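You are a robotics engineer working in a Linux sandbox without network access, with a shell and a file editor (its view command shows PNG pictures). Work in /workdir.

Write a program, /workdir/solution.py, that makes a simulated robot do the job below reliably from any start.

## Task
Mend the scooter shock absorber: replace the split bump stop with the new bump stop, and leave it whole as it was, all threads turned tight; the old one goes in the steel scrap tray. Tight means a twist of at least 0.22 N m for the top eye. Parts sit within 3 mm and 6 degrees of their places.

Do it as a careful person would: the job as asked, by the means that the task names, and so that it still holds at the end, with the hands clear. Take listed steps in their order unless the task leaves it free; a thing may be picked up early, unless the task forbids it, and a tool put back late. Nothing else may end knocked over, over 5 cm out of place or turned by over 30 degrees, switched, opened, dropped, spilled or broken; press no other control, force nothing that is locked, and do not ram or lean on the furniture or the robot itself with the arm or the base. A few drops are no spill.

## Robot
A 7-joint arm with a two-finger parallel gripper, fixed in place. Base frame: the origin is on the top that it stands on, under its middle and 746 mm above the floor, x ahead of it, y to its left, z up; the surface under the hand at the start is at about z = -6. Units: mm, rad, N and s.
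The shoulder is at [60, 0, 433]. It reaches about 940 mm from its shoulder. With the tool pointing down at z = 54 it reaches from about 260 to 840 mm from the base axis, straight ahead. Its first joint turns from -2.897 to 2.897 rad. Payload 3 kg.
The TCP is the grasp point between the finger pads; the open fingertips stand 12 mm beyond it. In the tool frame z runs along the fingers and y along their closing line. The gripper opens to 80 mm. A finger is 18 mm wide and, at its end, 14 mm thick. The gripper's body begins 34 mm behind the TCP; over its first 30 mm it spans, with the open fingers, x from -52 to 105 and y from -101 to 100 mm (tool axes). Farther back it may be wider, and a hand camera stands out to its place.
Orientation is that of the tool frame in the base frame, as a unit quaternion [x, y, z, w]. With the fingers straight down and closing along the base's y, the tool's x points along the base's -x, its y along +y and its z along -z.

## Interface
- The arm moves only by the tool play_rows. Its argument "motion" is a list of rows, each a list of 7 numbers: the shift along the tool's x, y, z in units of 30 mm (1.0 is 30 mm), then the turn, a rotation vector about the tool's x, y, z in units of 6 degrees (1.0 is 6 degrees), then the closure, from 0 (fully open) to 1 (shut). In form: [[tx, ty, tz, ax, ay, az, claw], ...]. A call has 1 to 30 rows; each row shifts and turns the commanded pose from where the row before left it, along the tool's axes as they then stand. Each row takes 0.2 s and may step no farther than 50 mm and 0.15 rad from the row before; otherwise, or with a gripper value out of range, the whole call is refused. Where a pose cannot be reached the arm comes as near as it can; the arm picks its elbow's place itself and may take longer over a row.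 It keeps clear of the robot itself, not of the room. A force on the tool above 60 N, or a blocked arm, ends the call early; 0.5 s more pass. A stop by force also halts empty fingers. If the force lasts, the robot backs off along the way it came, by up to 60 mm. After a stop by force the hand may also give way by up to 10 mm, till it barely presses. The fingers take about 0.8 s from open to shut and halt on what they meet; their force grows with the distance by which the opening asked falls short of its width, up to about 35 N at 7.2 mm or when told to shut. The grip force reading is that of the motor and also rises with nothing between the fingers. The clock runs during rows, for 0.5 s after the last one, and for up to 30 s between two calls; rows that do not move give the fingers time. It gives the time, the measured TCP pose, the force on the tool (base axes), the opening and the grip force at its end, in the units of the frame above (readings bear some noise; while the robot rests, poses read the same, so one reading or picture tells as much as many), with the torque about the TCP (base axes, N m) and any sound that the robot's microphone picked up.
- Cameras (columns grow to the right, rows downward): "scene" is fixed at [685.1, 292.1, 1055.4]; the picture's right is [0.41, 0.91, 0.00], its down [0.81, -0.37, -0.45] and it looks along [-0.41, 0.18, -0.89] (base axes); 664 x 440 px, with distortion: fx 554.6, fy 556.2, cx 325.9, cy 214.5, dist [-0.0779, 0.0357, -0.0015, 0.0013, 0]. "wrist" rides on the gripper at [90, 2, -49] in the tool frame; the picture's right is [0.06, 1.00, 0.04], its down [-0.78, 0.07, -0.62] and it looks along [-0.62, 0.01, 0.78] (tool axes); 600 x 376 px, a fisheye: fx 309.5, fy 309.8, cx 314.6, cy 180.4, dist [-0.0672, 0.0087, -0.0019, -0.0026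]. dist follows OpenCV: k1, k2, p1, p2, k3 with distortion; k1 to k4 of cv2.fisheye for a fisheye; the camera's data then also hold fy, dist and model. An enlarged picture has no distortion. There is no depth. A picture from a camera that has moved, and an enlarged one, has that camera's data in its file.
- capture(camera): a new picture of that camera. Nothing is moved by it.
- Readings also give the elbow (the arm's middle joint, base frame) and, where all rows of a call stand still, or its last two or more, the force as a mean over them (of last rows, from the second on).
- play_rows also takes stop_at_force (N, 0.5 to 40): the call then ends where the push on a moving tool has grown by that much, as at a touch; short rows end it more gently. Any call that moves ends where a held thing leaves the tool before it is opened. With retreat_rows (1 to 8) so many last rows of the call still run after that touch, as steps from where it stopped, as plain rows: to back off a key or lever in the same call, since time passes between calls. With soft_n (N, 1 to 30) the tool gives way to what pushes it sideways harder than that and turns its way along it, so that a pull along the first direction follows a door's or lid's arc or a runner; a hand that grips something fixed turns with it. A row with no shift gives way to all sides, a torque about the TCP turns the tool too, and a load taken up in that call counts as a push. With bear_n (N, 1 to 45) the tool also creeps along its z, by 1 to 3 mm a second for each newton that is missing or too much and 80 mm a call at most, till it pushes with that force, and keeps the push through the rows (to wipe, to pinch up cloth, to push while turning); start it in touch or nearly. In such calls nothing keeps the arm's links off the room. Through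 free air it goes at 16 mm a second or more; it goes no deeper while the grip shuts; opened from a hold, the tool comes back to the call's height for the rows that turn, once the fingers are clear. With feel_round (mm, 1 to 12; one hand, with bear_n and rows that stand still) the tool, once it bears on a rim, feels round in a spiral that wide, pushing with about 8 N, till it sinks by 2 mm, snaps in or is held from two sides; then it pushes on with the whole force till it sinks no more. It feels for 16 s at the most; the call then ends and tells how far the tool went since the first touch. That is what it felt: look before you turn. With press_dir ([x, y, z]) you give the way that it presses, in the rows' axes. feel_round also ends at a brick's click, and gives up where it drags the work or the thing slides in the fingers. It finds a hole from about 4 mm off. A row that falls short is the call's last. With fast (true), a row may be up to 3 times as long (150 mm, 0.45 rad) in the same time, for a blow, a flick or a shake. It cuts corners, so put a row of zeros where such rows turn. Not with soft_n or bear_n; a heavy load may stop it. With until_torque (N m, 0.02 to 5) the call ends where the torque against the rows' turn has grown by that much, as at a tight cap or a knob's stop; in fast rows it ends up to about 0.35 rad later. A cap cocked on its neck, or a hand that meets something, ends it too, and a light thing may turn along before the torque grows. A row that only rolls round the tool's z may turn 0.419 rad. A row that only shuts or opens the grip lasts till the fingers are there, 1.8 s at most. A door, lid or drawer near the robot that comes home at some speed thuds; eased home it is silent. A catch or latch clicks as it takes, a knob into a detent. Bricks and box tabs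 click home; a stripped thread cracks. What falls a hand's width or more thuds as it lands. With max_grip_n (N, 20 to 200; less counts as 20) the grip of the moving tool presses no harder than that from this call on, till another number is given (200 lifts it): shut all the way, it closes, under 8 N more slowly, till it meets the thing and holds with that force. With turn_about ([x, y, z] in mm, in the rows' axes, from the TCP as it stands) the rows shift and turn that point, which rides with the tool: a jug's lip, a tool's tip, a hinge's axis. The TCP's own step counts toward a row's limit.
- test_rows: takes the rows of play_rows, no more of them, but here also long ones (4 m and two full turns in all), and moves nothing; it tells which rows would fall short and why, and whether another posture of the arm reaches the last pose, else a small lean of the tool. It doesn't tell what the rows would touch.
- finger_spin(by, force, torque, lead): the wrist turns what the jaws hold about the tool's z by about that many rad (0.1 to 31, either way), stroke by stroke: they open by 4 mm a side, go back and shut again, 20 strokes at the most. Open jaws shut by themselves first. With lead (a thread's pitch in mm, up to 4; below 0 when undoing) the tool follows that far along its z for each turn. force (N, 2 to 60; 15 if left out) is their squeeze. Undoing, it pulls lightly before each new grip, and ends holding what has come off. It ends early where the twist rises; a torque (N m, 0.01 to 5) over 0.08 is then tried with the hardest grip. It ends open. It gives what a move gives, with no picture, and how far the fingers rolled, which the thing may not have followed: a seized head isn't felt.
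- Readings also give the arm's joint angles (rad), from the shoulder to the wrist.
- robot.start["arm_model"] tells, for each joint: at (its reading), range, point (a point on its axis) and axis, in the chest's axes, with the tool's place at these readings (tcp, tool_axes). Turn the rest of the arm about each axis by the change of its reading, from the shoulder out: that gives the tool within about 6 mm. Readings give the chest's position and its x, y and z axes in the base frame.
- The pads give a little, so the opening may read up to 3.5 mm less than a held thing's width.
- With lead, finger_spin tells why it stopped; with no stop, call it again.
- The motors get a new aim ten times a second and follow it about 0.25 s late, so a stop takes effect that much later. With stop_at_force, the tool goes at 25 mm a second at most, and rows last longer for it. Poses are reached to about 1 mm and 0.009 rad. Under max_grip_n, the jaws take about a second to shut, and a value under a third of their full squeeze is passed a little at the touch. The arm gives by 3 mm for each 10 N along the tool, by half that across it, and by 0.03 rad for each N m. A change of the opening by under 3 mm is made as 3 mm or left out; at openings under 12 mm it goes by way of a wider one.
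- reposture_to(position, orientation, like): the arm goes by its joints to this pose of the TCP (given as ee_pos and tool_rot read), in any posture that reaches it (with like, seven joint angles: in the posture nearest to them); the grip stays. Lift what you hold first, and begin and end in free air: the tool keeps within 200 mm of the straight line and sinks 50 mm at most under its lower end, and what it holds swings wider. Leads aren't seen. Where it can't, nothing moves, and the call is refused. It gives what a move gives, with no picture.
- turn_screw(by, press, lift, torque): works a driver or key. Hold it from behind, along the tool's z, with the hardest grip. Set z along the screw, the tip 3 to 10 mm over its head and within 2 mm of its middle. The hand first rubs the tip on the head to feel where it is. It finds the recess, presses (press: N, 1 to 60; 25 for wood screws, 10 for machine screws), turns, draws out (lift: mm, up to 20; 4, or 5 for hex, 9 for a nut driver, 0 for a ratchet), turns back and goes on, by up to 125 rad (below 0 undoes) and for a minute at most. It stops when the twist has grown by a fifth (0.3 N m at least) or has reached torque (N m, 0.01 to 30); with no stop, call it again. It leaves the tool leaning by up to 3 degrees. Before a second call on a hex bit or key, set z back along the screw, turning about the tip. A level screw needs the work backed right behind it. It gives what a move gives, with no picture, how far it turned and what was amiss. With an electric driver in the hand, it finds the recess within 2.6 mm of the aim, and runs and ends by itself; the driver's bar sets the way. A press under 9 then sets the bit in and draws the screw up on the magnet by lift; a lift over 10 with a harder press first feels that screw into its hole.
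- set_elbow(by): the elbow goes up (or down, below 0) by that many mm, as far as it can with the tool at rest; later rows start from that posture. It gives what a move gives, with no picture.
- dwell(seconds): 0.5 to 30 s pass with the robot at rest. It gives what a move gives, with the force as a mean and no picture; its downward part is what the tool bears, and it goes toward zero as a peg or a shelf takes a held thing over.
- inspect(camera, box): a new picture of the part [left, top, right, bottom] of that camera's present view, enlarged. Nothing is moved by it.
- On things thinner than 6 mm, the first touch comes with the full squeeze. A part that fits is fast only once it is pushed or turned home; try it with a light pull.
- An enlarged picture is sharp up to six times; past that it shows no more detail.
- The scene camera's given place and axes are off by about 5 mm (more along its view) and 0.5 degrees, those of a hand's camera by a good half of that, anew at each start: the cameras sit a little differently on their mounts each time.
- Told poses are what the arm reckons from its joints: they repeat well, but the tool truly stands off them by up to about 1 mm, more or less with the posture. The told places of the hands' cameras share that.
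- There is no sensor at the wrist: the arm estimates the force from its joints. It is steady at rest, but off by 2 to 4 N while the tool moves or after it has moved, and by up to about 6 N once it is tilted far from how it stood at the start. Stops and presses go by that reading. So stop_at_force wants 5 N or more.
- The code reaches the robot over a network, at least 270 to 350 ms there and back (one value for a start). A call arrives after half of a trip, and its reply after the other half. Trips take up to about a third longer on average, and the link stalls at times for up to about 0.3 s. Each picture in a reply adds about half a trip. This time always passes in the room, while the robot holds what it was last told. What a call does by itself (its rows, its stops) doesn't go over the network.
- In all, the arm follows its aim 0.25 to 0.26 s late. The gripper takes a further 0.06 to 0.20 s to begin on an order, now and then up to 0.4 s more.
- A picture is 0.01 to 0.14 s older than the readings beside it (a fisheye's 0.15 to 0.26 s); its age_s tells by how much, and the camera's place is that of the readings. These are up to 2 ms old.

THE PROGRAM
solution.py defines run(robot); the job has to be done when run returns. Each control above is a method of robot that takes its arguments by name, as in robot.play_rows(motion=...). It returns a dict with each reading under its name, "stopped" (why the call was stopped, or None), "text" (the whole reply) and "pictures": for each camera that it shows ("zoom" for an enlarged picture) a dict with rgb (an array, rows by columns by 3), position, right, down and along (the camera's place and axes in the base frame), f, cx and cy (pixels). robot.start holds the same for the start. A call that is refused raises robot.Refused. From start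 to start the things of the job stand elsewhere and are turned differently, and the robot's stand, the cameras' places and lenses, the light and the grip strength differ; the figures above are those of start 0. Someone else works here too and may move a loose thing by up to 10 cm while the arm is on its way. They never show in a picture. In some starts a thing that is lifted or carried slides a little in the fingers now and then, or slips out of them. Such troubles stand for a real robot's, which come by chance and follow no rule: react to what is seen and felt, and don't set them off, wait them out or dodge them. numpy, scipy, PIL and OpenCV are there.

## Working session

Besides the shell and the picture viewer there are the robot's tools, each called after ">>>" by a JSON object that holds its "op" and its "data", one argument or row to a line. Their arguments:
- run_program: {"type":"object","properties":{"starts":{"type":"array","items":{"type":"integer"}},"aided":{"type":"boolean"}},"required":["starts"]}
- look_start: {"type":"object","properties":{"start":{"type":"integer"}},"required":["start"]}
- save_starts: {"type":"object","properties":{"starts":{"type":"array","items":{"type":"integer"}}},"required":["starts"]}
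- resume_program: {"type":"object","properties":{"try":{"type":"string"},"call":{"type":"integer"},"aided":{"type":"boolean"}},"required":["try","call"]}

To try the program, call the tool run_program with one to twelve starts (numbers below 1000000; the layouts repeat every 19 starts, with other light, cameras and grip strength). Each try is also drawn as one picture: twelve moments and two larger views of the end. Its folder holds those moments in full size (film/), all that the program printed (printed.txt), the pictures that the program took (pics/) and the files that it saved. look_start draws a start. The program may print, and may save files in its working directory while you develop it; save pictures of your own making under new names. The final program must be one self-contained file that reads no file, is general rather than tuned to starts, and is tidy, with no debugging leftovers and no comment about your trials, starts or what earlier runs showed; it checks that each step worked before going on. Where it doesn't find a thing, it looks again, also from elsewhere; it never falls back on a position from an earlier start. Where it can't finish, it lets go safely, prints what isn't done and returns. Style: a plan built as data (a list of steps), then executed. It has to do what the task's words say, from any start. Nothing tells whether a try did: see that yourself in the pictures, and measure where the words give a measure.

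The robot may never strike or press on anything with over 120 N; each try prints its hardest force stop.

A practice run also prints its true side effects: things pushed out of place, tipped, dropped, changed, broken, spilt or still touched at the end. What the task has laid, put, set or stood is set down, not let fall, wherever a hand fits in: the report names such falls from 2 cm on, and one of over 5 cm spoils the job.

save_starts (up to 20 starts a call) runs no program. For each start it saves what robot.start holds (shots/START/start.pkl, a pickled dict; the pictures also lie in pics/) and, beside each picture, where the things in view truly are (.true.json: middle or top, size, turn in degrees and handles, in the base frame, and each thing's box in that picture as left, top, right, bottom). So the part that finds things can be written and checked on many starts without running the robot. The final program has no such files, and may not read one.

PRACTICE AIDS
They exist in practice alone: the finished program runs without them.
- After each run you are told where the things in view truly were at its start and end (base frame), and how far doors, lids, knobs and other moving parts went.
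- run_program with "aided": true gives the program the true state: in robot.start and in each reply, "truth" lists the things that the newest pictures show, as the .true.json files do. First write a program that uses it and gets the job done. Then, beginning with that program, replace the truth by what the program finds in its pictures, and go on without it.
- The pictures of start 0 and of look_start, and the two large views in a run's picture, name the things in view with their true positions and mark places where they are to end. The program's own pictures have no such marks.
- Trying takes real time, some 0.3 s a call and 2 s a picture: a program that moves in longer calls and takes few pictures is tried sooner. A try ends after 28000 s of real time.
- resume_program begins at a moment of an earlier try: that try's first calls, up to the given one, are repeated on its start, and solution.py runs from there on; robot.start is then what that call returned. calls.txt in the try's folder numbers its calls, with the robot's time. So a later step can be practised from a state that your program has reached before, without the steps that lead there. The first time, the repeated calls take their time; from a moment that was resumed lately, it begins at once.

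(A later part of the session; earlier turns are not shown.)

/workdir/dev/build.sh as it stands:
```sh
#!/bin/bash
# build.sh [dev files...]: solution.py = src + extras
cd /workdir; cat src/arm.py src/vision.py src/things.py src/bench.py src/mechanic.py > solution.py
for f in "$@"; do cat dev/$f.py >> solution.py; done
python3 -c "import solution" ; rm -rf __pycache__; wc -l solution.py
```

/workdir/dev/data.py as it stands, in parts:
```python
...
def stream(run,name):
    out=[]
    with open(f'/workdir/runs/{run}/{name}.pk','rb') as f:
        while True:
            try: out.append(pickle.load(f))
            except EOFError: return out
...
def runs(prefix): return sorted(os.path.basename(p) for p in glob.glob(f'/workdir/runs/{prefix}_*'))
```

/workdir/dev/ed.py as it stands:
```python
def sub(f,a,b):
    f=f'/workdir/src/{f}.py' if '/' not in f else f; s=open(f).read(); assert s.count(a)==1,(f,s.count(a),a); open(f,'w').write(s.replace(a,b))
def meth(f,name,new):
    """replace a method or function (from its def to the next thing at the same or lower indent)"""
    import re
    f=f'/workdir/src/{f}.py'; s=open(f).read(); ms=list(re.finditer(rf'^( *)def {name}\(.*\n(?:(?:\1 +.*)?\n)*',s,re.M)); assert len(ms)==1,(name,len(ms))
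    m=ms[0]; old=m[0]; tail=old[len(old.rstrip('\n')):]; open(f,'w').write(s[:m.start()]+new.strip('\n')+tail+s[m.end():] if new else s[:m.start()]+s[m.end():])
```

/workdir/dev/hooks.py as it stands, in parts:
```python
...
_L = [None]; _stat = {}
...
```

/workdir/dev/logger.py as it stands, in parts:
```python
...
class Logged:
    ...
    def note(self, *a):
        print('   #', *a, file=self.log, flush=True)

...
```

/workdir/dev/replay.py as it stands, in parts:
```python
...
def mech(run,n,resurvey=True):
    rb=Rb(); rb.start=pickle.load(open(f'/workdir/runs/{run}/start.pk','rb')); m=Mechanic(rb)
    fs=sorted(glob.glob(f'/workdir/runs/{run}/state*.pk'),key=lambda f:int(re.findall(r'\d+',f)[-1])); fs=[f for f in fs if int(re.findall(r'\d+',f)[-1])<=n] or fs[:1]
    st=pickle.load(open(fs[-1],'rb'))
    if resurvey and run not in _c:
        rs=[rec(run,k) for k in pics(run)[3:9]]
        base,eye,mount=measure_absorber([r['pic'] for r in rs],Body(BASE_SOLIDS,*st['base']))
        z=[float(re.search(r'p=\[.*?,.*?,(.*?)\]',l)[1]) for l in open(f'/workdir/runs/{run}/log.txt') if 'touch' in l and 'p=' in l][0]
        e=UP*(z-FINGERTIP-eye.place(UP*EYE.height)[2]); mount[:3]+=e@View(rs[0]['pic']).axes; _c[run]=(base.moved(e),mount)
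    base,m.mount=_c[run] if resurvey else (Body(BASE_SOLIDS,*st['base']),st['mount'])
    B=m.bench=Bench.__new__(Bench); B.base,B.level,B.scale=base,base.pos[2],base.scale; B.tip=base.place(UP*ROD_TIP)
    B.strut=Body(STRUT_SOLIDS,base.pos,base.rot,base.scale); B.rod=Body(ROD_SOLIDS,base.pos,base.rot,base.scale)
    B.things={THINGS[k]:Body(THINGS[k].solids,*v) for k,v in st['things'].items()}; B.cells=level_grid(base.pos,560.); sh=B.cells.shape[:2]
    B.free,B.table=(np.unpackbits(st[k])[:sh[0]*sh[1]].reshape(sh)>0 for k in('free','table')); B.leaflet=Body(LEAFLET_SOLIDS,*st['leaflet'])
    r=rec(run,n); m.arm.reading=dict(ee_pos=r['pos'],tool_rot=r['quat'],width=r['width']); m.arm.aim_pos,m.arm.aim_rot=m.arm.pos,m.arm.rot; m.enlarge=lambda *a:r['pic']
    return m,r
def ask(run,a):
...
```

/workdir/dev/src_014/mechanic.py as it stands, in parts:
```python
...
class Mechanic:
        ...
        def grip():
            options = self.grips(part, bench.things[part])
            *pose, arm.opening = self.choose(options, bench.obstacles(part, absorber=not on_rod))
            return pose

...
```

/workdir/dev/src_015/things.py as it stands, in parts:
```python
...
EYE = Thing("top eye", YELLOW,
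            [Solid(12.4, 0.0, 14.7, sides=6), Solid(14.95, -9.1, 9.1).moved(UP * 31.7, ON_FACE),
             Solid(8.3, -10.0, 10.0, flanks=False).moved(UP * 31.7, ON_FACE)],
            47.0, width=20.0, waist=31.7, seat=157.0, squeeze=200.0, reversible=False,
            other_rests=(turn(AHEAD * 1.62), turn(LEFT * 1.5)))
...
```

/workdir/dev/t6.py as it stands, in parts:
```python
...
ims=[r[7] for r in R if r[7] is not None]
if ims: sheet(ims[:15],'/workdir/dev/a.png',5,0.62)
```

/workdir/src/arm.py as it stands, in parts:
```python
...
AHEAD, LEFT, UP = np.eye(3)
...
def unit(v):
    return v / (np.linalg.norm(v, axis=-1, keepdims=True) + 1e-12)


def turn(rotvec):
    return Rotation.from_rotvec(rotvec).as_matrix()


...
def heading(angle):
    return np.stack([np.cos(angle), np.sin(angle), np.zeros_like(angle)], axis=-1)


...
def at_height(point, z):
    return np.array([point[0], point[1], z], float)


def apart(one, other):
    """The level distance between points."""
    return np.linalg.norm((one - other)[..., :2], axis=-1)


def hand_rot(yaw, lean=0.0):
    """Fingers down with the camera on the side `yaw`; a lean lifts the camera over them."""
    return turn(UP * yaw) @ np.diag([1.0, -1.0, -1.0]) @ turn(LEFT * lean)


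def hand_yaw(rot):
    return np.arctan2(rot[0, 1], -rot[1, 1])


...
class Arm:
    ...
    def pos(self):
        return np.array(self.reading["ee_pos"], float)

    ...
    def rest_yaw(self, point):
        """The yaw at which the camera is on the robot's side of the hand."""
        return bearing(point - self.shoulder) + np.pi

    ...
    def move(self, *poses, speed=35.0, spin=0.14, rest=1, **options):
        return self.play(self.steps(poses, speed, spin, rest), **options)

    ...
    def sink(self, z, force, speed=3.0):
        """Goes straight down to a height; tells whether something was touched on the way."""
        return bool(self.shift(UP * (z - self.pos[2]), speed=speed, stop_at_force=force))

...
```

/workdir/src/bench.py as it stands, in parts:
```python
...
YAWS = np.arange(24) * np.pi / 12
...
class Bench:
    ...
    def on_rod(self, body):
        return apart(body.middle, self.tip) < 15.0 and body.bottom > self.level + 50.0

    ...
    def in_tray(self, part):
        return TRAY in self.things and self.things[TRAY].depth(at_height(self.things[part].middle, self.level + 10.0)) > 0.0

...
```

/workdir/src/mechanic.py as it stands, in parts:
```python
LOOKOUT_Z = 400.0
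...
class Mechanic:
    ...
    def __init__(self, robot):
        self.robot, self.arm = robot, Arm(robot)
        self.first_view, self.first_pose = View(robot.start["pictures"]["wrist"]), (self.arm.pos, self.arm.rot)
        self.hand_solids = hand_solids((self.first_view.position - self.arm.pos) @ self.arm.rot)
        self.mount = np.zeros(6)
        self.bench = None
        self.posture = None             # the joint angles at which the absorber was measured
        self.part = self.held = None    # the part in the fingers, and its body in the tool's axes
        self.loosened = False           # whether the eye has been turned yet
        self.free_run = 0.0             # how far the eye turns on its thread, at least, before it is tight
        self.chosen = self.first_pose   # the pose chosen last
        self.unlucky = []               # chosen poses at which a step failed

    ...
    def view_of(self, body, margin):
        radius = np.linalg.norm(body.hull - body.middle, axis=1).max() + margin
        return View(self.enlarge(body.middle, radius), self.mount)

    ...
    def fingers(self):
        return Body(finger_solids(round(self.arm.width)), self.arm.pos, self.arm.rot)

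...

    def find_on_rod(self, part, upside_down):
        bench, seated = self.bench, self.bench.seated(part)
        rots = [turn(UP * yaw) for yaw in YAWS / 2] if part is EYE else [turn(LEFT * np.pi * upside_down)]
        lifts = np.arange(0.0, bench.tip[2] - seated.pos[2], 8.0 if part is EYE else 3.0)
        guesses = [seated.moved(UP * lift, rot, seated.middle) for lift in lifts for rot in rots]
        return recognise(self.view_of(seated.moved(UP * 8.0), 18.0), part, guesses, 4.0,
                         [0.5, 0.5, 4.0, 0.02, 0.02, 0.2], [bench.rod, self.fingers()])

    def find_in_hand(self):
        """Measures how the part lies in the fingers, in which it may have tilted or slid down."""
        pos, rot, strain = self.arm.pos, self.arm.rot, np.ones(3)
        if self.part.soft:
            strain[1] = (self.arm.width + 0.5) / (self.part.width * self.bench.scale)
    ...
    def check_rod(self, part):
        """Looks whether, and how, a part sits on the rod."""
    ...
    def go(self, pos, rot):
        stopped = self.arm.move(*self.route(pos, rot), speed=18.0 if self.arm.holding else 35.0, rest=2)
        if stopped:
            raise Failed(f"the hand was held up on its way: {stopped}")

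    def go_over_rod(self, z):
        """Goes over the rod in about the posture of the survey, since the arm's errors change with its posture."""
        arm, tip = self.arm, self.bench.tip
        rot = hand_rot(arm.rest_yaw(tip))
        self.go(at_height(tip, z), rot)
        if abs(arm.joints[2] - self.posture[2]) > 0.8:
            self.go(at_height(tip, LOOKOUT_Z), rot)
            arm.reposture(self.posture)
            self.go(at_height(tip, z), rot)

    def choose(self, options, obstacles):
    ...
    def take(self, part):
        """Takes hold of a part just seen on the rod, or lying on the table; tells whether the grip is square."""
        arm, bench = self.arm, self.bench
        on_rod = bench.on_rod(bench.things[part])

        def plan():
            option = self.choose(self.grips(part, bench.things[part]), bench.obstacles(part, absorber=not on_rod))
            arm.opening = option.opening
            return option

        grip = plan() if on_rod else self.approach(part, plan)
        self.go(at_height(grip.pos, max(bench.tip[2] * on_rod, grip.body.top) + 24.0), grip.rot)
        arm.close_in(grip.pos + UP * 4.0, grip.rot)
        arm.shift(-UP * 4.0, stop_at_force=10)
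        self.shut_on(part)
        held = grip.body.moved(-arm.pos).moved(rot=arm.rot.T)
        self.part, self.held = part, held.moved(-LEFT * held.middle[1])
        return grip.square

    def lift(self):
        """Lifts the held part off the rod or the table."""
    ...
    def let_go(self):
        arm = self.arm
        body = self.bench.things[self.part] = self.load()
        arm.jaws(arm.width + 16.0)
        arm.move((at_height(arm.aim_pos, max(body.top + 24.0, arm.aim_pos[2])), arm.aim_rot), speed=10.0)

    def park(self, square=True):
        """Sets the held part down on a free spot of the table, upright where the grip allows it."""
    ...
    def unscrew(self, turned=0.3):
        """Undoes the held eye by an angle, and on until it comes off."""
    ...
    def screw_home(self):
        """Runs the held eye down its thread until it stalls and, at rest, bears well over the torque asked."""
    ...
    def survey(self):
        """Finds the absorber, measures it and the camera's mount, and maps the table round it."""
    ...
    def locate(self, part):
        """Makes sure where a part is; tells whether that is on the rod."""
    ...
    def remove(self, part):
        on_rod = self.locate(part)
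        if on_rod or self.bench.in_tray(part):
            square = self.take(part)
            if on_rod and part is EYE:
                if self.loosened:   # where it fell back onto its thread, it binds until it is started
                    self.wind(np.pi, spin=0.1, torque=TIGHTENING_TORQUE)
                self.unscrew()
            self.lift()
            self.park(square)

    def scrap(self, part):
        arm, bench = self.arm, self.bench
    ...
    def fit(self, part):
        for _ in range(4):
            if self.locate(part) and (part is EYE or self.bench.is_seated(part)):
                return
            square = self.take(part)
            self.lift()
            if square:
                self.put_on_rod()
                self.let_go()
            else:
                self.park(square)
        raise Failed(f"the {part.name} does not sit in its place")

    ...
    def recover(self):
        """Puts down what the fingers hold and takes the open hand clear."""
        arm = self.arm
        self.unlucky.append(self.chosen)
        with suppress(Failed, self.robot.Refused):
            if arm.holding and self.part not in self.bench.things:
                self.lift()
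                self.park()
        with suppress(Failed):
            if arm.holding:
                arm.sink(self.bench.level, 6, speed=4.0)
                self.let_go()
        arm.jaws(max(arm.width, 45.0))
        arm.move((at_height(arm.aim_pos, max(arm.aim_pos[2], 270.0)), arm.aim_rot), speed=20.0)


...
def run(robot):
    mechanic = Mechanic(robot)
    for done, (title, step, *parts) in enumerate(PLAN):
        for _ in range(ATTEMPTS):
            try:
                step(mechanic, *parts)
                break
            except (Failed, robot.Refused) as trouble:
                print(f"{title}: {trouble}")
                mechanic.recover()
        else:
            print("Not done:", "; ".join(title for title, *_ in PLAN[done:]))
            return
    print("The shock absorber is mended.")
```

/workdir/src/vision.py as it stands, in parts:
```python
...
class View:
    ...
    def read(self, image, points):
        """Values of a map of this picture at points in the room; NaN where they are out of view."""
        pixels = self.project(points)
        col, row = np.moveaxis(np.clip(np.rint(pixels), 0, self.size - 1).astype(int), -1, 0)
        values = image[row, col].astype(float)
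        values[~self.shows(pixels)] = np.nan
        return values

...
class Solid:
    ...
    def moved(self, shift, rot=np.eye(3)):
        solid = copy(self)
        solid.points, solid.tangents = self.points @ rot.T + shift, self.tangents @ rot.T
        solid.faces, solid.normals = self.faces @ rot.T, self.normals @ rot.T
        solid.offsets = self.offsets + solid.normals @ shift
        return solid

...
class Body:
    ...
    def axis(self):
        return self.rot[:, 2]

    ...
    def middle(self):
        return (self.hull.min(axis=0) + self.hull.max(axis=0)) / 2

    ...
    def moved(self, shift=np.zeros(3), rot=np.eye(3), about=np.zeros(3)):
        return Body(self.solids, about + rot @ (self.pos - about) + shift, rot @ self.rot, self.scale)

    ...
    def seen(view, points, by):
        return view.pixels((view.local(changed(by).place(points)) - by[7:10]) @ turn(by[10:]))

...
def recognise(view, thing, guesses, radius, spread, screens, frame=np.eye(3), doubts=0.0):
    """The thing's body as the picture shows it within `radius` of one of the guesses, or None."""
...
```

```bash
cd /workdir && cp -r src dev/src_016 && cat > /tmp/p.py <<'EOF'
import sys; sys.path.insert(0,'/workdir/dev')
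from ed import *
meth('arm','reposture','''
    def reposture(self, pos, rot, like):
        """Goes to a pose by the joints, in the posture nearest to the angles `like`, where the arm can."""
        with suppress(self.robot.Refused):
            self.reading = self.robot.reposture_to(position=pos.tolist(), like=like,
                                                   orientation=Rotation.from_matrix(rot).as_quat().tolist())
            self.aim_pos, self.aim_rot = (self.pos, self.rot) if self.reading["stopped"] else (pos, rot)
''')
sub('mechanic','''            self.go(at_height(tip, LOOKOUT_Z), rot)
            arm.reposture(self.posture)
            self.go(at_height(tip, z), rot)
''','''            self.unwind()
            self.go(at_height(tip, z), rot)
''')
sub('mechanic','''    def go_over_rod(self, z):''','''    def unwind(self):
        """Rises into free air, turns the fingers down and takes about the posture of the survey."""
        arm = self.arm
        high = at_height(arm.aim_pos, LOOKOUT_Z)
        arm.move((high, arm.aim_rot), speed=18.0)
        if arm.pos[2] > 260.0:
            arm.reposture(high, hand_rot(arm.rest_yaw(high)), self.posture)

    def go_over_rod(self, z):''')
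sub('mechanic','''        self.posture = None             #''','''        self.posture = self.arm.joints  #''')
sub('mechanic','''                self.lift()
                self.park()
''','''                self.lift()
                self.unwind()
                self.park()
''')
sub('mechanic','''        arm.move((at_height(arm.aim_pos, max(arm.aim_pos[2], 270.0)), arm.aim_rot), speed=20.0)
''','''        self.unwind()
''')
EOF
python3 /tmp/p.py; grep -h "reposture" runs/016*/log.txt | cut -c1-400 | head -5
```

```text
138 reposture_toposition=[218.2661348664994,371.51444742426406,400.0000000000004] like=[1.103,0.03,0.066,2.716,-0.01,0.394,0.332] orientation=[-0.5515328935642178,0.8341531438031515,-1.4456776849831776e-16,-4.9585545465130123e-17] t=261 p=[218.1,371.6,399.9] y=-113.0 tl=0.4 F=[-1.1,-0.7,3.5] Tz=0.08 w=36.7 g=0 
508 reposture_toposition=[218.26613486649967,371.51444742426395,400.00000000000057] like=[1.103,0.03,0.066,2.716,-0.01,0.394,0.332] orientation=[-0.5515328935642174,0.8341531438031519,1.1134385646837362e-17,6.092643780009335e-18] t=1086 p=[218.3,371.5,399.7] y=-113.0 tl=0.2 F=[-0.1,-1.7,1.5] Tz=0.07 w=20.7 g=52 
108 reposture_toposition=[175.07108633513135,371.32608936473963,400.0] like=[0.616,0.054,0.632,2.759,-0.103,0.344,-0.431] orientation=[-0.5933620859385471,0.8049356713245204,-1.2718265623386478e-16,-2.648751887231685e-17] t=203 p=[175.1,371.1,400.2] y=-107.4 tl=0.2 F=[0.2,0.8,1.8] Tz=0.03 w=35.5 g=0 
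101 reposture_toposition=[175.4352482463844,408.203606854248,399.9999999999999] like=[0.707,0.12,0.557,2.646,-0.173,0.4,0.586] orientation=[-0.6032755827920057,0.7975328025899411,-1.8927836092817455e-16,4.113833985785101e-17] t=187 p=[175.2,408.2,400.2] y=-105.8 tl=0.1 F=[0.8,0.6,1.4] Tz=-0.07 w=45.1 g=0 
666 reposture_toposition=[175.43524824638436,408.203606854248,399.9999999999996] like=[0.707,0.12,0.557,2.646,-0.173,0.4,0.586] orientation=[-0.6032755827920059,0.7975328025899409,1.4338947843335366e-18,-4.3142758206271343e-19] t=1271 p=[175.9,408.4,399.8] y=-105.9 tl=0.3 F=[-0.5,0.6,1.0] Tz=-0.11 w=36.1 g=0 
```

```bash
cd /workdir && python3 - <<'EOF'
import glob,re
for f in sorted(glob.glob('runs/01[1-6]_*/log.txt')):
    g=None; part=''; fn=''; drop=0
    for l in open(f):
        if '> take ' in l: part=l.split('> take ')[1].strip()
        if '# >' in l: fn=l.split('>')[1].split()[0]
        if 'DROP' in l: drop=2
        m=re.search(r't=(\d+) p=\[(.*?)\]',l)
        if not m: continue
        drop-=1
        p=[float(x) for x in m[2].split(',')]; t=int(m[1])
        if 'max_grip' in l: g=(t,p)
        if 'left the tool' in l and drop<1 and g:
            print(f.split('/')[1],part,fn,'dt',t-g[0],'dz %.0f'%(p[2]-g[1][2]),'dxy %.0f'%((p[0]-g[1][0])**2+(p[1]-g[1][1])**2)**.5, re.search(r'\[\d+\]',l)[0], re.search(r'row \d+',l)[0])
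EOF
```

```text
011_start14   dt 10 dz 23 dxy 201 [27] row 14
011_start16   dt 11 dz -5 dxy 322 [25] row 19
011_start6   dt 7 dz 23 dxy 64 [20] row 3
011_start9   dt 4 dz 195 dxy 93 [20] row 13
012_start1 steel stop ring lift dt 2 dz 35 dxy 1 [14] row 8
013_start18 dust sleeve park dt 12 dz -46 dxy 191 [27] row 27
014_start13 top eye park dt 15 dz -122 dxy 145 [8] row 7
014_start14 dust sleeve park dt 10 dz 134 dxy 164 [27] row 13
014_start4 top eye park dt 11 dz 37 dxy 91 [30] row 19
014_start4 steel stop ring park dt 11 dz -89 dxy 234 [29] row 27
014_start4 steel stop ring put_on_rod dt 3 dz 112 dxy 0 [27] row 4
015_start1 coil spring park dt 12 dz -41 dxy 198 [28] row 27
015_start14 coil spring lift dt 3 dz 37 dxy 1 [25] row 8
015_start17 top eye unscrew dt 4 dz -5 dxy 28 [8] row 5
015_start17 top eye unscrew dt 4 dz 3 dxy 3 [8] row 5
015_start4 top eye park dt 14 dz -41 dxy 145 [10] row 5
015_start4 steel stop ring park dt 9 dz 11 dxy 235 [29] row 23
015_start9 dust sleeve put_on_rod dt 3 dz 111 dxy 2 [30] row 4
016_start19 top eye put_on_rod dt 5 dz 219 dxy 1 [28] row 15
016_start31 coil spring lift dt 3 dz 41 dxy 1 [23] row 9
```

```bash
cd /workdir && cat > /tmp/p.py <<'EOF'
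import sys; sys.path.insert(0,'/workdir/dev')
from ed import *
meth('mechanic','find_on_rod','''
    def find_on_rod(self, part, upside_down):
        """The part at any height on the rod, upright or else cocked."""
        bench, seated = self.bench, self.bench.seated(part)
        view, screens = self.view_of(seated.moved(UP * 8.0), 18.0), [bench.rod, self.fingers()]
        rots = [turn(UP * yaw) for yaw in YAWS / 2] if part is EYE else [turn(LEFT * np.pi * upside_down)]
        lifts = np.arange(0.0, bench.tip[2] - seated.pos[2], 8.0 if part is EYE else 3.0)
        upright = [seated.moved(UP * lift, rot, seated.middle) for lift in lifts for rot in rots]
        cocked = [body.moved(rot=rot, about=body.pos) for body in upright[::2] for rot in turn(0.3 * heading(YAWS[::3]))]
        return (recognise(view, part, upright, 4.0, [0.5, 0.5, 4.0, 0.02, 0.02, 0.2], screens)
                or recognise(view, part, cocked, 6.0, [2.0, 2.0, 4.0, 0.15, 0.15, 0.2], screens))
''')
meth('bench','is_seated','''
    def is_seated(self, part, within=3.0):
        body = self.things[part]
        return self.on_rod(body) and body.axis[2] > 0.996 and body.pos[2] < self.seated(part).pos[2] + within

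    def on_thread(self, part):
        return part is EYE and self.is_seated(EYE, within=11.0)
''')
sub('mechanic','''            if on_rod and part is EYE:
                if self.loosened''','''            if self.bench.on_thread(part):
                if self.loosened''')
sub('mechanic','''        on_rod = self.locate(part)
        if on_rod or self.bench.in_tray(part):''','''        if self.locate(part) or self.bench.in_tray(part):''')
sub('mechanic','(part is EYE or self.bench.is_seated(part))','(self.bench.is_seated(part) or self.bench.on_thread(part))')
sub('mechanic','''        self.part, self.held = part, held.moved(-LEFT * held.middle[1])
''','''        held = held.moved(rot=turn(np.cross(LEFT, held.axis) * held.axis[1] * grip.square))
        self.part, self.held = part, held.moved(-LEFT * held.middle[1])     # the jaws square and centre it
''')
EOF
python3 /tmp/p.py; cd dev; grep -n "ROD.*NONE" ../runs/01[3-6]*/log.txt | cut -c1-130 | awk -F: '{print $1,$3}' | sort | uniq -c | head -70; grep -n -B1 "ROD top eye NONE" ../runs/016_start24/log.txt | head -3; cat t6.py
```

```text
      1 ../runs/013_start15/log.txt    # ROD top plate NONE true [156,461,156] yaw 46 tilt 0
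      1 ../runs/013_start15/log.txt    # ROD top plate NONE true [156,461,156] yaw 47 tilt 0
      1 ../runs/013_start18/log.txt    # ROD dust sleeve NONE true [513,328,13] yaw 41 tilt 90
      1 ../runs/014_start13/log.txt    # ROD top eye NONE true [408,366,7] yaw 56 tilt 86
      1 ../runs/014_start14/log.txt    # ROD dust sleeve NONE true [169,471,13] yaw -50 tilt 82
      1 ../runs/014_start4/log.txt    # ROD steel stop ring NONE true [456,487,-3] yaw -139 tilt 0
      1 ../runs/014_start4/log.txt    # ROD steel stop ring NONE unseen
      1 ../runs/014_start4/log.txt    # ROD top eye NONE true [244,214,4] yaw -100 tilt 93
      1 ../runs/015_start1/log.txt    # ROD coil spring NONE true [370,455,22] yaw 102 tilt 90
      1 ../runs/015_start1/log.txt    # ROD dust sleeve NONE true [520,483,15] yaw 78 tilt 90
      1 ../runs/015_start1/log.txt    # ROD split bump stop NONE true [664,952,-729] yaw -132 tilt 90
      1 ../runs/015_start1/log.txt    # ROD steel stop ring NONE true [366,539,4] yaw -39 tilt 0
      1 ../runs/015_start1/log.txt    # ROD top eye NONE true [358,496,23] yaw -91 tilt 0
      5 ../runs/015_start12/log.txt    # ROD dust sleeve NONE unseen
      1 ../runs/015_start14/log.txt    # ROD coil spring NONE true [402,462,15] yaw 67 tilt 90
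      1 ../runs/015_start14/log.txt    # ROD dust sleeve NONE true [317,404,9] yaw 72 tilt 90
      1 ../runs/015_start14/log.txt    # ROD steel stop ring NONE true [432,386,-3] yaw 177 tilt 180
      1 ../runs/015_start15/log.txt    # ROD new bump stop NONE true [302,911,6] yaw -137 tilt 180
      1 ../runs/015_start15/log.txt    # ROD top plate NONE true [217,385,2] yaw 31 tilt 0
      4 ../runs/015_start16/log.txt    # ROD steel stop ring NONE true [394,-87,11] yaw -29 tilt 0
      1 ../runs/015_start16/log.txt    # ROD steel stop ring NONE unseen
      1 ../runs/015_start17/log.txt    # ROD coil spring NONE true [400,112,21] yaw -1 tilt 90
      1 ../runs/015_start17/log.txt    # ROD steel stop ring NONE true [381,202,3] yaw -88 tilt 0
      1 ../runs/015_start17/log.txt    # ROD top eye NONE true [396,10,10] yaw -145 tilt 93
      1 ../runs/015_start2/log.txt    # ROD new bump stop NONE true [322,515,1] yaw 112 tilt 0
      1 ../runs/015_start2/log.txt    # ROD steel stop ring NONE unseen
      1 ../runs/015_start2/log.txt    # ROD top eye NONE true [280,467,4] yaw -18 tilt 93
      1 ../runs/015_start3/log.txt    # ROD top eye NONE true [218,550,13] yaw -44 tilt 0
      1 ../runs/015_start3/log.txt    # ROD top eye NONE true [220,550,13] yaw -44 tilt 0
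      1 ../runs/015_start3/log.txt    # ROD top eye NONE true [285,574,2] yaw 136 tilt 93
      1 ../runs/015_start4/log.txt    # ROD coil spring NONE true [329,218,15] yaw 78 tilt 90
      1 ../runs/015_start4/log.txt    # ROD dust sleeve NONE true [-475,256,-732] yaw 125 tilt 90
      4 ../runs/015_start4/log.txt    # ROD dust sleeve NONE unseen
      1 ../runs/015_start4/log.txt    # ROD new bump stop NONE true [455,260,4] yaw -180 tilt 90
      1 ../runs/015_start4/log.txt    # ROD steel stop ring NONE true [400,54,4] yaw -30 tilt 90
      1 ../runs/015_start4/log.txt    # ROD top eye NONE true [338,-18,7] yaw 98 tilt 86
      1 ../runs/015_start5/log.txt    # ROD coil spring NONE true [344,27,12] yaw -30 tilt 90
      1 ../runs/015_start5/log.txt    # ROD split bump stop NONE true [422,307,2] yaw 99 tilt 90
      1 ../runs/015_start5/log.txt    # ROD split bump stop NONE true [577,324,5] yaw 46 tilt 90
      1 ../runs/015_start5/log.txt    # ROD top plate NONE true [347,191,-4] yaw 21 tilt 0
      1 ../runs/015_start7/log.txt    # ROD coil spring NONE true [309,268,20] yaw 29 tilt 90
      1 ../runs/015_start7/log.txt    # ROD dust sleeve NONE true [326,279,14] yaw -163 tilt 90
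      1 ../runs/015_start7/log.txt    # ROD top eye NONE true [308,406,9] yaw -113 tilt 86
      1 ../runs/015_start9/log.txt    # ROD dust sleeve NONE true [425,315,11] yaw -65 tilt 90
      1 ../runs/015_start9/log.txt    # ROD dust sleeve NONE unseen
      1 ../runs/016_start19/log.txt    # ROD split bump stop NONE unseen
      1 ../runs/016_start19/log.txt    # ROD top eye NONE true [215,246,8] yaw 136 tilt 86
      1 ../runs/016_start19/log.txt    # ROD top plate NONE true [361,393,0] yaw 26 tilt 0
      1 ../runs/016_start21/log.txt    # ROD coil spring NONE true [236,346,14] yaw -15 tilt 90
      1 ../runs/016_start22/log.txt    # ROD split bump stop NONE unseen
      1 ../runs/016_start23/log.txt    # ROD split bump stop NONE unseen
      1 ../runs/016_start23/log.txt    # ROD top eye NONE true [309,348,4] yaw -88 tilt 93
      5 ../runs/016_start24/log.txt    # ROD top eye NONE true [310,277,175] yaw 172 tilt 19
      1 ../runs/016_start28/log.txt    # ROD dust sleeve NONE unseen
      1 ../runs/016_start30/log.txt    # ROD dust sleeve NONE true [442,278,8] yaw -154 tilt 90
      1 ../runs/016_start30/log.txt    # ROD top plate NONE true [401,343,-2] yaw 50 tilt 0
      1 ../runs/016_start31/log.txt    # ROD coil spring NONE true [639,160,13] yaw 150 tilt 90
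      1 ../runs/016_start31/log.txt    # ROD split bump stop NONE true [579,646,3] yaw 61 tilt 90
      1 ../runs/016_start33/log.txt    # ROD coil spring NONE true [379,464,32] yaw 34 tilt 0
      1 ../runs/016_start35/log.txt    # ROD steel stop ring NONE unseen
      1 ../runs/016_start36/log.txt    # ROD top eye NONE true [432,214,22] yaw 30 tilt 0
      1 ../runs/016_start36/log.txt    # ROD top eye NONE true [615,471,17] yaw -160 tilt 86
106-89 pic wrist zoom
107:   # ROD top eye NONE true [310,277,175] yaw 172 tilt 19
--
"""t6.py PREFIX [tags] : refit all recorded asks, print stats, sheet of bad ones"""
from replay import *
from multiprocessing import Pool
from collections import defaultdict
def one(run):
    out=[]
    for a in stream(run,'asks'):
        if len(sys.argv)>2 and not re.search(sys.argv[2],a['tag']+' '+a['thing']): continue
        if not os.path.exists(f"/workdir/runs/{run}/c{a['n']:03d}.pkl"): continue
        o=ask(run,a); t=o['t']; B=o['m'].bench
        there=t is not None and (a['tag']=='HAND' or a['tag']=='ROD' and apart(np.array(t['centre']),B.tip)<15 or a['tag']=='TABLE' and apart(np.array(t['centre']),a['extra'])<20)
        bad=(o['b'] is None and there) or (o['b'] is not None and (t is None or o['dt']>4 or np.linalg.norm(o['err'])>(9 if a['thing'] in('scrap tray','split bump stop') else 3.9)))
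        out.append((run,a['n'],a['tag'],a['thing'],o['err'],o['dt'],bad,draw(o) if bad else None,t and (t['centre'],t['tilt'])))
    return out
cv2.setNumThreads(1)
R=sum(Pool(2).map(one,sum([runs(p) for p in sys.argv[1].split(',')],[]),1),[])
D=defaultdict(list)
seen=set()
for i,r in enumerate(R):
    if r[6] and sum(q[6] and q[0]==r[0] and q[2:4]==r[2:4] for q in R[:i])>=2: R[i]=r=(*r[:7],None,r[8]); continue
    if r[6]: print('BAD',*r[:6],r[8])
    elif r[4] is not None: D[r[2],r[3]].append(np.r_[r[4],r[5]])
for k in sorted(D): v=np.array(D[k]); print(*k,len(v),'mean',v.mean(0),'max',np.abs(v).max(0))
ims=[r[7] for r in R if r[7] is not None]
if ims: sheet(ims[:15],'/workdir/dev/a.png',5,0.62)
```

```bash
cd /workdir && python3 - <<'EOF'
import sys; sys.path.insert(0,'/workdir/dev')
from ed import *
sub('mechanic','turn(np.cross(LEFT, held.axis) * held.axis[1]','turn(unit(np.cross(LEFT, held.axis)) * held.axis[1]')
EOF
cat > dev/t27.py <<'EOF'
"""refit ROD asks that were NONE or tilted in truth"""
from replay import *
from multiprocessing import Pool
import time
def one(run):
    L=open(f'/workdir/runs/{run}/log.txt').read().split('\n'); asks={x['n']:x for x in stream(run,'asks')}; out=[]; seen=set()
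    for a,b in zip(L,L[1:]):
        m=re.search(r'# ROD.* true.*tilt (\d+)',b)
        if '# ROD' in b and ('NONE' in b or m and 4<int(m[1])<176) and b not in seen:
            seen.add(b); n=int(a.split()[0]); t0=time.time()
            try: o=ask(run,asks[n])
            except Exception as e: out.append((run,n,'ERR',repr(e)[:50])); continue
            t=o['t']; there=t is not None and apart(np.array(t['centre']),o['m'].bench.tip)<25
            if there or o['b'] is not None: out.append((run,n,o['thing'],o['err'],o['dt'],t and (t['centre'],t['tilt']),round(time.time()-t0,1)))
    return out
cv2.setNumThreads(1)
for r in sum(Pool(2).map(one,sum([runs(p) for p in sys.argv[1].split(',')],[]),1),[]): print(*r)
EOF
cd dev; export OMP_NUM_THREADS=1 OPENBLAS_NUM_THREADS=1; time python3 t27.py 014,015,016
```

```text
016_start24 89 top eye [-0.3 -0.1 -0.5] 0.3883091520026021 ([310.0, 277.0, 175.0], 19) 3.9
real	0m58.774s
user	1m49.708s
sys	0m3.730s
```

```bash
cd /workdir && cat > dev/catch.py <<'EOF'


# ---- dev: repeatability of the thread's catch
def _catch(m):
    arm, B = m.arm, m.bench
    v = int(abs(sum(m.robot.start['ee_pos'])) * 10) % 3
    _L[0].note('VARIANT', v)
    wind = m.wind
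    for k in range(5):
        m.check_rod(EYE); m.take(EYE); m.unscrew(max(m.free_run, 0.3))
        arm.move((arm.aim_pos, hand_rot(hand_yaw(arm.aim_rot) - 0.6 * k)))
        arm.sink(arm.pos[2] - 10.0, 6, speed=2.0 if v == 0 else 0.5)
        m.let_go(); m.check_rod(EYE); m.take(EYE)
        if v != 1:
            state = [1]
            def slow(angle, **kw):
                if state:
                    state.clear(); wind(1.5, spin=0.04); angle = max(angle - 1.5, 0.0)
                wind(angle, **kw)
            m.wind = slow
        m.screw_home(); m.wind = wind; m.let_go()
    m.check_rod(EYE)
PLAN = PLAN[:1] + [('catch', _catch)]
ATTEMPTS = 2
EOF
dev/build.sh logger hooks catch
```

```text
1514 solution.py
```

>>> {"op": "run_program", "data": {
  "starts": [22,30,33,25,13,18,11,31,0,6,23,36],
  "aided": true
}}

```text
start 22: the program ran to its end; ended at 1266 s after 644 calls; force stops 0; side effects: none; picture: runs/017_start22/film.png
truly, at the start (base frame, mm): spring seat middle [175.0, 408.0, 56.0], turned 48.0 degrees; new bump stop middle [317.0, 335.0, -1.0], turned 29.0 degrees; dust sleeve middle [175.0, 408.0, 96.0], turned 48.0 degrees; coil spring middle [175.0, 408.0, 100.0], turned 48.0 degrees; top plate middle [175.0, 408.0, 144.0], turned 48.0 degrees; top eye middle [175.0, 408.0, 173.0], turned 48.0 degrees; scrap top [358.0, 527.0, -6.0], turned -50.0 degrees; steel scrap tray middle [358.0, 527.0, 2.0], turned -50.0 degrees
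truly, at the end (base frame, mm): spring seat middle [175.0, 408.0, 56.0], turned 48.0 degrees; new bump stop middle [317.0, 335.0, -1.0], turned 29.0 degrees; dust sleeve middle [176.0, 409.0, 96.0], turned 51.0 degrees; coil spring middle [177.0, 409.0, 100.0], turned 48.0 degrees; top plate middle [176.0, 409.0, 144.0], turned 56.0 degrees; top eye middle [175.0, 408.0, 173.0], turned 60.0 degrees; scrap top [358.0, 527.0, -6.0], turned -50.0 degrees; steel scrap tray middle [358.0, 527.0, 2.0], turned -50.0 degrees; leaflet middle [-2.0, 637.0, 125.0], turned 53.0 degrees
The shock absorber is mended.

start 30: the program ran to its end; ended at 1340 s after 694 calls; force stops 0; side effects: none; picture: runs/017_start30/film.png
truly, at the start (base frame, mm): spring seat middle [308.0, 398.0, 54.0], turned 42.0 degrees; new bump stop middle [455.0, 569.0, 1.0], turned -102.0 degrees; coil spring middle [308.0, 398.0, 95.0], turned 42.0 degrees; top plate middle [308.0, 398.0, 136.0], turned 42.0 degrees; top eye middle [308.0, 398.0, 163.0], turned 42.0 degrees; scrap top [522.0, 509.0, -4.0], turned -45.0 degrees
truly, at the end (base frame, mm): spring seat middle [308.0, 398.0, 54.0], turned 42.0 degrees; new bump stop middle [455.0, 569.0, 1.0], turned -102.0 degrees; coil spring middle [308.0, 398.0, 95.0], turned 42.0 degrees; top plate middle [308.0, 398.0, 136.0], turned 42.0 degrees; top eye middle [308.0, 398.0, 163.0], turned 27.0 degrees; scrap top [522.0, 509.0, -4.0], turned -45.0 degrees; steel scrap tray middle [522.0, 509.0, 5.0], turned -45.0 degrees; leaflet middle [178.0, 672.0, 128.0], turned 52.0 degrees
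The shock absorber is mended.

start 33: the program ran to its end; ended at 1319 s after 690 calls; force stops 0; side effects: none; picture: runs/017_start33/film.png
truly, at the start (base frame, mm): spring seat middle [240.0, 497.0, 61.0], turned 49.0 degrees; new bump stop middle [482.0, 552.0, 1.0], turned -89.0 degrees; dust sleeve middle [240.0, 497.0, 103.0], turned 49.0 degrees; coil spring middle [240.0, 497.0, 107.0], turned 49.0 degrees; top plate middle [240.0, 497.0, 154.0], turned 49.0 degrees; top eye middle [240.0, 497.0, 185.0], turned 49.0 degrees; scrap top [366.0, 648.0, -5.0], turned -180.0 degrees; fork oil bottle cap middle [-368.0, 355.0, 154.0], turned 8.0 degrees; fork oil bottle middle [-368.0, 355.0, 76.0], turned 8.0 degrees
truly, at the end (base frame, mm): spring seat middle [240.0, 497.0, 61.0], turned 49.0 degrees; new bump stop middle [482.0, 552.0, 1.0], turned -89.0 degrees; coil spring middle [238.0, 498.0, 107.0], turned 51.0 degrees; top plate middle [240.0, 497.0, 154.0], turned 51.0 degrees; top eye middle [240.0, 497.0, 185.0], turned -95.0 degrees; scrap top [366.0, 648.0, -5.0], turned -180.0 degrees; leaflet middle [130.0, 704.0, 123.0], turned 47.0 degrees; steel scrap tray middle [366.0, 648.0, 3.0], turned -180.0 degrees
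The shock absorber is mended.

start 25: the program ran to its end; ended at 1261 s after 656 calls; force stops 0; side effects: none; picture: runs/017_start25/film.png
truly, at the start (base frame, mm): spring seat middle [277.0, 506.0, 60.0], turned 41.0 degrees; new bump stop middle [293.0, 442.0, 3.0], turned -140.0 degrees; dust sleeve middle [277.0, 506.0, 99.0], turned 41.0 degrees; coil spring middle [277.0, 506.0, 103.0], turned 41.0 degrees; top plate middle [277.0, 506.0, 148.0], turned 41.0 degrees; top eye middle [277.0, 506.0, 177.0], turned 41.0 degrees; scrap top [418.0, 668.0, -2.0], turned -105.0 degrees
truly, at the end (base frame, mm): spring seat middle [277.0, 506.0, 60.0], turned 42.0 degrees; new bump stop middle [293.0, 442.0, 3.0], turned -140.0 degrees; dust sleeve middle [277.0, 506.0, 99.0], turned 42.0 degrees; coil spring middle [276.0, 508.0, 103.0], turned 41.0 degrees; top plate middle [277.0, 506.0, 148.0], turned 40.0 degrees; top eye middle [277.0, 506.0, 177.0], turned -50.0 degrees; scrap top [418.0, 668.0, -2.0], turned -105.0 degrees; steel scrap tray middle [418.0, 668.0, 6.0], turned -105.0 degrees; leaflet middle [83.0, 755.0, 120.0], turned 52.0 degrees
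The shock absorber is mended.

start 13: the program ran to its end; ended at 1403 s after 691 calls; force stops 0; side effects: none; picture: runs/017_start13/film.png
truly, at the start (base frame, mm): spring seat middle [320.0, 455.0, 55.0], turned 43.0 degrees; new bump stop middle [223.0, 361.0, 2.0], turned -1.0 degrees; dust sleeve middle [320.0, 455.0, 92.0], turned 43.0 degrees; coil spring middle [320.0, 455.0, 95.0], turned 43.0 degrees; top plate middle [320.0, 455.0, 137.0], turned 43.0 degrees; top eye middle [320.0, 455.0, 165.0], turned 170.0 degrees; scrap top [438.0, 600.0, -2.0], turned -104.0 degrees; fork oil bottle cap middle [-340.0, 373.0, 154.0], turned 92.0 degrees
truly, at the end (base frame, mm): spring seat middle [320.0, 455.0, 55.0], turned 43.0 degrees; new bump stop middle [223.0, 361.0, 2.0], turned -1.0 degrees; dust sleeve middle [320.0, 455.0, 92.0], turned 42.0 degrees; coil spring middle [320.0, 455.0, 95.0], turned 43.0 degrees; top plate middle [320.0, 455.0, 136.0], turned 45.0 degrees; top eye middle [320.0, 455.0, 164.0], turned -12.0 degrees; scrap top [438.0, 600.0, -2.0], turned -104.0 degrees; steel scrap tray middle [438.0, 600.0, 6.0], turned -104.0 degrees; leaflet middle [135.0, 682.0, 128.0], turned 51.0 degrees
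The shock absorber is mended.

start 18: the program ran to its end; ended at 1239 s after 624 calls; force stops 0; side effects: none; picture: runs/017_start18/film.png
truly, at the start (base frame, mm): spring seat middle [292.0, 449.0, 65.0], turned 41.0 degrees; new bump stop middle [521.0, 495.0, 6.0], turned -148.0 degrees; dust sleeve middle [292.0, 449.0, 106.0], turned 41.0 degrees; coil spring middle [292.0, 449.0, 110.0], turned 41.0 degrees; top plate middle [292.0, 449.0, 157.0], turned 41.0 degrees; top eye middle [292.0, 449.0, 187.0], turned 41.0 degrees; scrap top [391.0, 613.0, 0.0], turned -64.0 degrees
truly, at the end (base frame, mm): spring seat middle [292.0, 449.0, 65.0], turned 41.0 degrees; new bump stop middle [521.0, 495.0, 6.0], turned -148.0 degrees; dust sleeve middle [292.0, 449.0, 106.0], turned 41.0 degrees; coil spring middle [292.0, 449.0, 110.0], turned 41.0 degrees; top plate middle [292.0, 448.0, 156.0], turned 42.0 degrees; top eye middle [292.0, 449.0, 187.0], turned -87.0 degrees; scrap top [391.0, 613.0, 0.0], turned -64.0 degrees; steel scrap tray middle [391.0, 613.0, 8.0], turned -64.0 degrees; leaflet middle [95.0, 648.0, 123.0], turned 34.0 degrees
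The shock absorber is mended.

start 11: the program ran to its end; ended at 1395 s after 720 calls; force stops 0; side effects: none; picture: runs/017_start11/film.png
truly, at the start (base frame, mm): spring seat middle [308.0, 398.0, 54.0], turned 42.0 degrees; new bump stop middle [455.0, 569.0, 1.0], turned -102.0 degrees; dust sleeve middle [308.0, 398.0, 91.0], turned 42.0 degrees; coil spring middle [308.0, 398.0, 95.0], turned 42.0 degrees; top plate middle [308.0, 398.0, 136.0], turned 42.0 degrees; top eye middle [308.0, 398.0, 163.0], turned 42.0 degrees; scrap top [522.0, 509.0, -4.0], turned -45.0 degrees; leaflet middle [178.0, 672.0, 128.0], turned 52.0 degrees
truly, at the end (base frame, mm): spring seat middle [308.0, 398.0, 54.0], turned 42.0 degrees; new bump stop middle [455.0, 569.0, 1.0], turned -102.0 degrees; coil spring middle [308.0, 398.0, 95.0], turned 42.0 degrees; top plate middle [308.0, 398.0, 136.0], turned 42.0 degrees; top eye middle [308.0, 398.0, 163.0], turned 23.0 degrees; scrap top [522.0, 509.0, -4.0], turned -45.0 degrees; steel scrap tray middle [522.0, 509.0, 5.0], turned -45.0 degrees; leaflet middle [178.0, 672.0, 128.0], turned 52.0 degrees
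The shock absorber is mended.

start 31: the program ran to its end; ended at 1403 s after 727 calls; force stops 1, the hardest at 110 N; side effects: none; picture: runs/017_start31/film.png
truly, at the start (base frame, mm): spring seat middle [299.0, 352.0, 54.0], turned 41.0 degrees; new bump stop middle [434.0, 483.0, 1.0], turned -74.0 degrees; dust sleeve middle [299.0, 352.0, 92.0], turned 41.0 degrees; coil spring middle [299.0, 352.0, 95.0], turned 41.0 degrees; top plate middle [299.0, 352.0, 137.0], turned 41.0 degrees; top eye middle [299.0, 352.0, 165.0], turned 41.0 degrees; scrap top [473.0, 409.0, -4.0], turned 41.0 degrees; steel scrap tray middle [473.0, 409.0, 4.0], turned 41.0 degrees
truly, at the end (base frame, mm): spring seat middle [299.0, 352.0, 54.0], turned 41.0 degrees; new bump stop middle [434.0, 483.0, 1.0], turned -74.0 degrees; dust sleeve middle [299.0, 351.0, 92.0], turned 43.0 degrees; coil spring middle [299.0, 352.0, 95.0], turned 42.0 degrees; top plate middle [299.0, 352.0, 137.0], turned 42.0 degrees; top eye middle [299.0, 352.0, 165.0], turned -38.0 degrees; scrap top [473.0, 409.0, -4.0], turned 41.0 degrees; steel scrap tray middle [473.0, 409.0, 4.0], turned 41.0 degrees; leaflet middle [46.0, 467.0, 115.0], turned 51.0 degrees
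The shock absorber is mended.

start 0: the program ran to its end; ended at 1494 s after 731 calls; force stops 0; side effects: none; picture: runs/017_start0/film.png
truly, at the start (base frame, mm): spring seat middle [219.0, 372.0, 61.0], turned 49.0 degrees; new bump stop middle [250.0, 476.0, 3.0], turned 123.0 degrees; dust sleeve middle [219.0, 372.0, 101.0], turned 49.0 degrees; coil spring middle [219.0, 372.0, 106.0], turned 49.0 degrees; top plate middle [219.0, 372.0, 151.0], turned 49.0 degrees; top eye middle [219.0, 372.0, 181.0], turned 49.0 degrees; scrap top [381.0, 664.0, -3.0], turned 31.0 degrees
truly, at the end (base frame, mm): spring seat middle [219.0, 372.0, 61.0], turned 48.0 degrees; new bump stop middle [250.0, 476.0, 3.0], turned 123.0 degrees; coil spring middle [219.0, 372.0, 106.0], turned 48.0 degrees; top plate middle [218.0, 372.0, 151.0], turned 49.0 degrees; top eye middle [219.0, 372.0, 181.0], turned 1.0 degrees; scrap top [381.0, 664.0, -3.0], turned 31.0 degrees; leaflet middle [80.0, 530.0, 132.0], turned 47.0 degrees; steel scrap tray middle [381.0, 664.0, 6.0], turned 31.0 degrees
The shock absorber is mended.

start 6: the program ran to its end; ended at 1297 s after 667 calls; force stops 0; side effects: none; picture: runs/017_start6/film.png
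truly, at the start (base frame, mm): spring seat middle [277.0, 506.0, 60.0], turned 41.0 degrees; new bump stop middle [294.0, 442.0, 3.0], turned -140.0 degrees; coil spring middle [277.0, 506.0, 103.0], turned 41.0 degrees; top plate middle [277.0, 506.0, 148.0], turned 41.0 degrees; top eye middle [277.0, 506.0, 177.0], turned 41.0 degrees; scrap top [418.0, 668.0, -2.0], turned -105.0 degrees
truly, at the end (base frame, mm): spring seat middle [277.0, 506.0, 60.0], turned 41.0 degrees; new bump stop middle [294.0, 442.0, 3.0], turned -140.0 degrees; coil spring middle [277.0, 506.0, 103.0], turned 41.0 degrees; top plate middle [277.0, 506.0, 148.0], turned 41.0 degrees; top eye middle [277.0, 506.0, 177.0], turned -54.0 degrees; scrap top [418.0, 668.0, -2.0], turned -105.0 degrees; steel scrap tray middle [418.0, 668.0, 6.0], turned -105.0 degrees; leaflet middle [83.0, 755.0, 120.0], turned 52.0 degrees
The shock absorber is mended.

start 23: the program ran to its end; ended at 1325 s after 653 calls; force stops 0; side effects: none; picture: runs/017_start23/film.png
truly, at the start (base frame, mm): spring seat middle [283.0, 281.0, 59.0], turned 40.0 degrees; new bump stop middle [335.0, 391.0, 1.0], turned -155.0 degrees; coil spring middle [283.0, 281.0, 103.0], turned 40.0 degrees; top plate middle [283.0, 281.0, 148.0], turned 40.0 degrees; top eye middle [283.0, 281.0, 177.0], turned 40.0 degrees; scrap top [508.0, 321.0, -4.0], turned 104.0 degrees; leaflet middle [89.0, 494.0, 128.0], turned 26.0 degrees
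truly, at the end (base frame, mm): spring seat middle [283.0, 281.0, 59.0], turned 40.0 degrees; new bump stop middle [335.0, 391.0, 1.0], turned -155.0 degrees; coil spring middle [283.0, 281.0, 103.0], turned 40.0 degrees; top plate middle [283.0, 281.0, 148.0], turned 40.0 degrees; top eye middle [283.0, 281.0, 177.0], turned -78.0 degrees; scrap top [508.0, 321.0, -4.0], turned 104.0 degrees; leaflet middle [89.0, 494.0, 128.0], turned 26.0 degrees; steel scrap tray middle [508.0, 321.0, 4.0], turned 104.0 degrees
The shock absorber is mended.

start 36: the program ran to its end; ended at 1324 s after 679 calls; force stops 0; side effects: none; picture: runs/017_start36/film.png
truly, at the start (base frame, mm): spring seat middle [361.0, 333.0, 66.0], turned 40.0 degrees; new bump stop middle [543.0, 405.0, 7.0], turned 171.0 degrees; coil spring middle [361.0, 333.0, 110.0], turned 40.0 degrees; top plate middle [361.0, 333.0, 156.0], turned 40.0 degrees; top eye middle [361.0, 333.0, 186.0], turned -108.0 degrees; scrap top [604.0, 475.0, 2.0], turned 151.0 degrees
truly, at the end (base frame, mm): spring seat middle [361.0, 333.0, 65.0], turned 40.0 degrees; new bump stop middle [543.0, 405.0, 7.0], turned 171.0 degrees; coil spring middle [361.0, 333.0, 110.0], turned 40.0 degrees; top plate middle [361.0, 333.0, 155.0], turned 40.0 degrees; top eye middle [361.0, 333.0, 185.0], turned -37.0 degrees; scrap top [604.0, 475.0, 2.0], turned 151.0 degrees; leaflet middle [230.0, 492.0, 125.0], turned 59.0 degrees; steel scrap tray middle [604.0, 475.0, 10.0], turned 151.0 degrees
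The shock absorber is mended.
```

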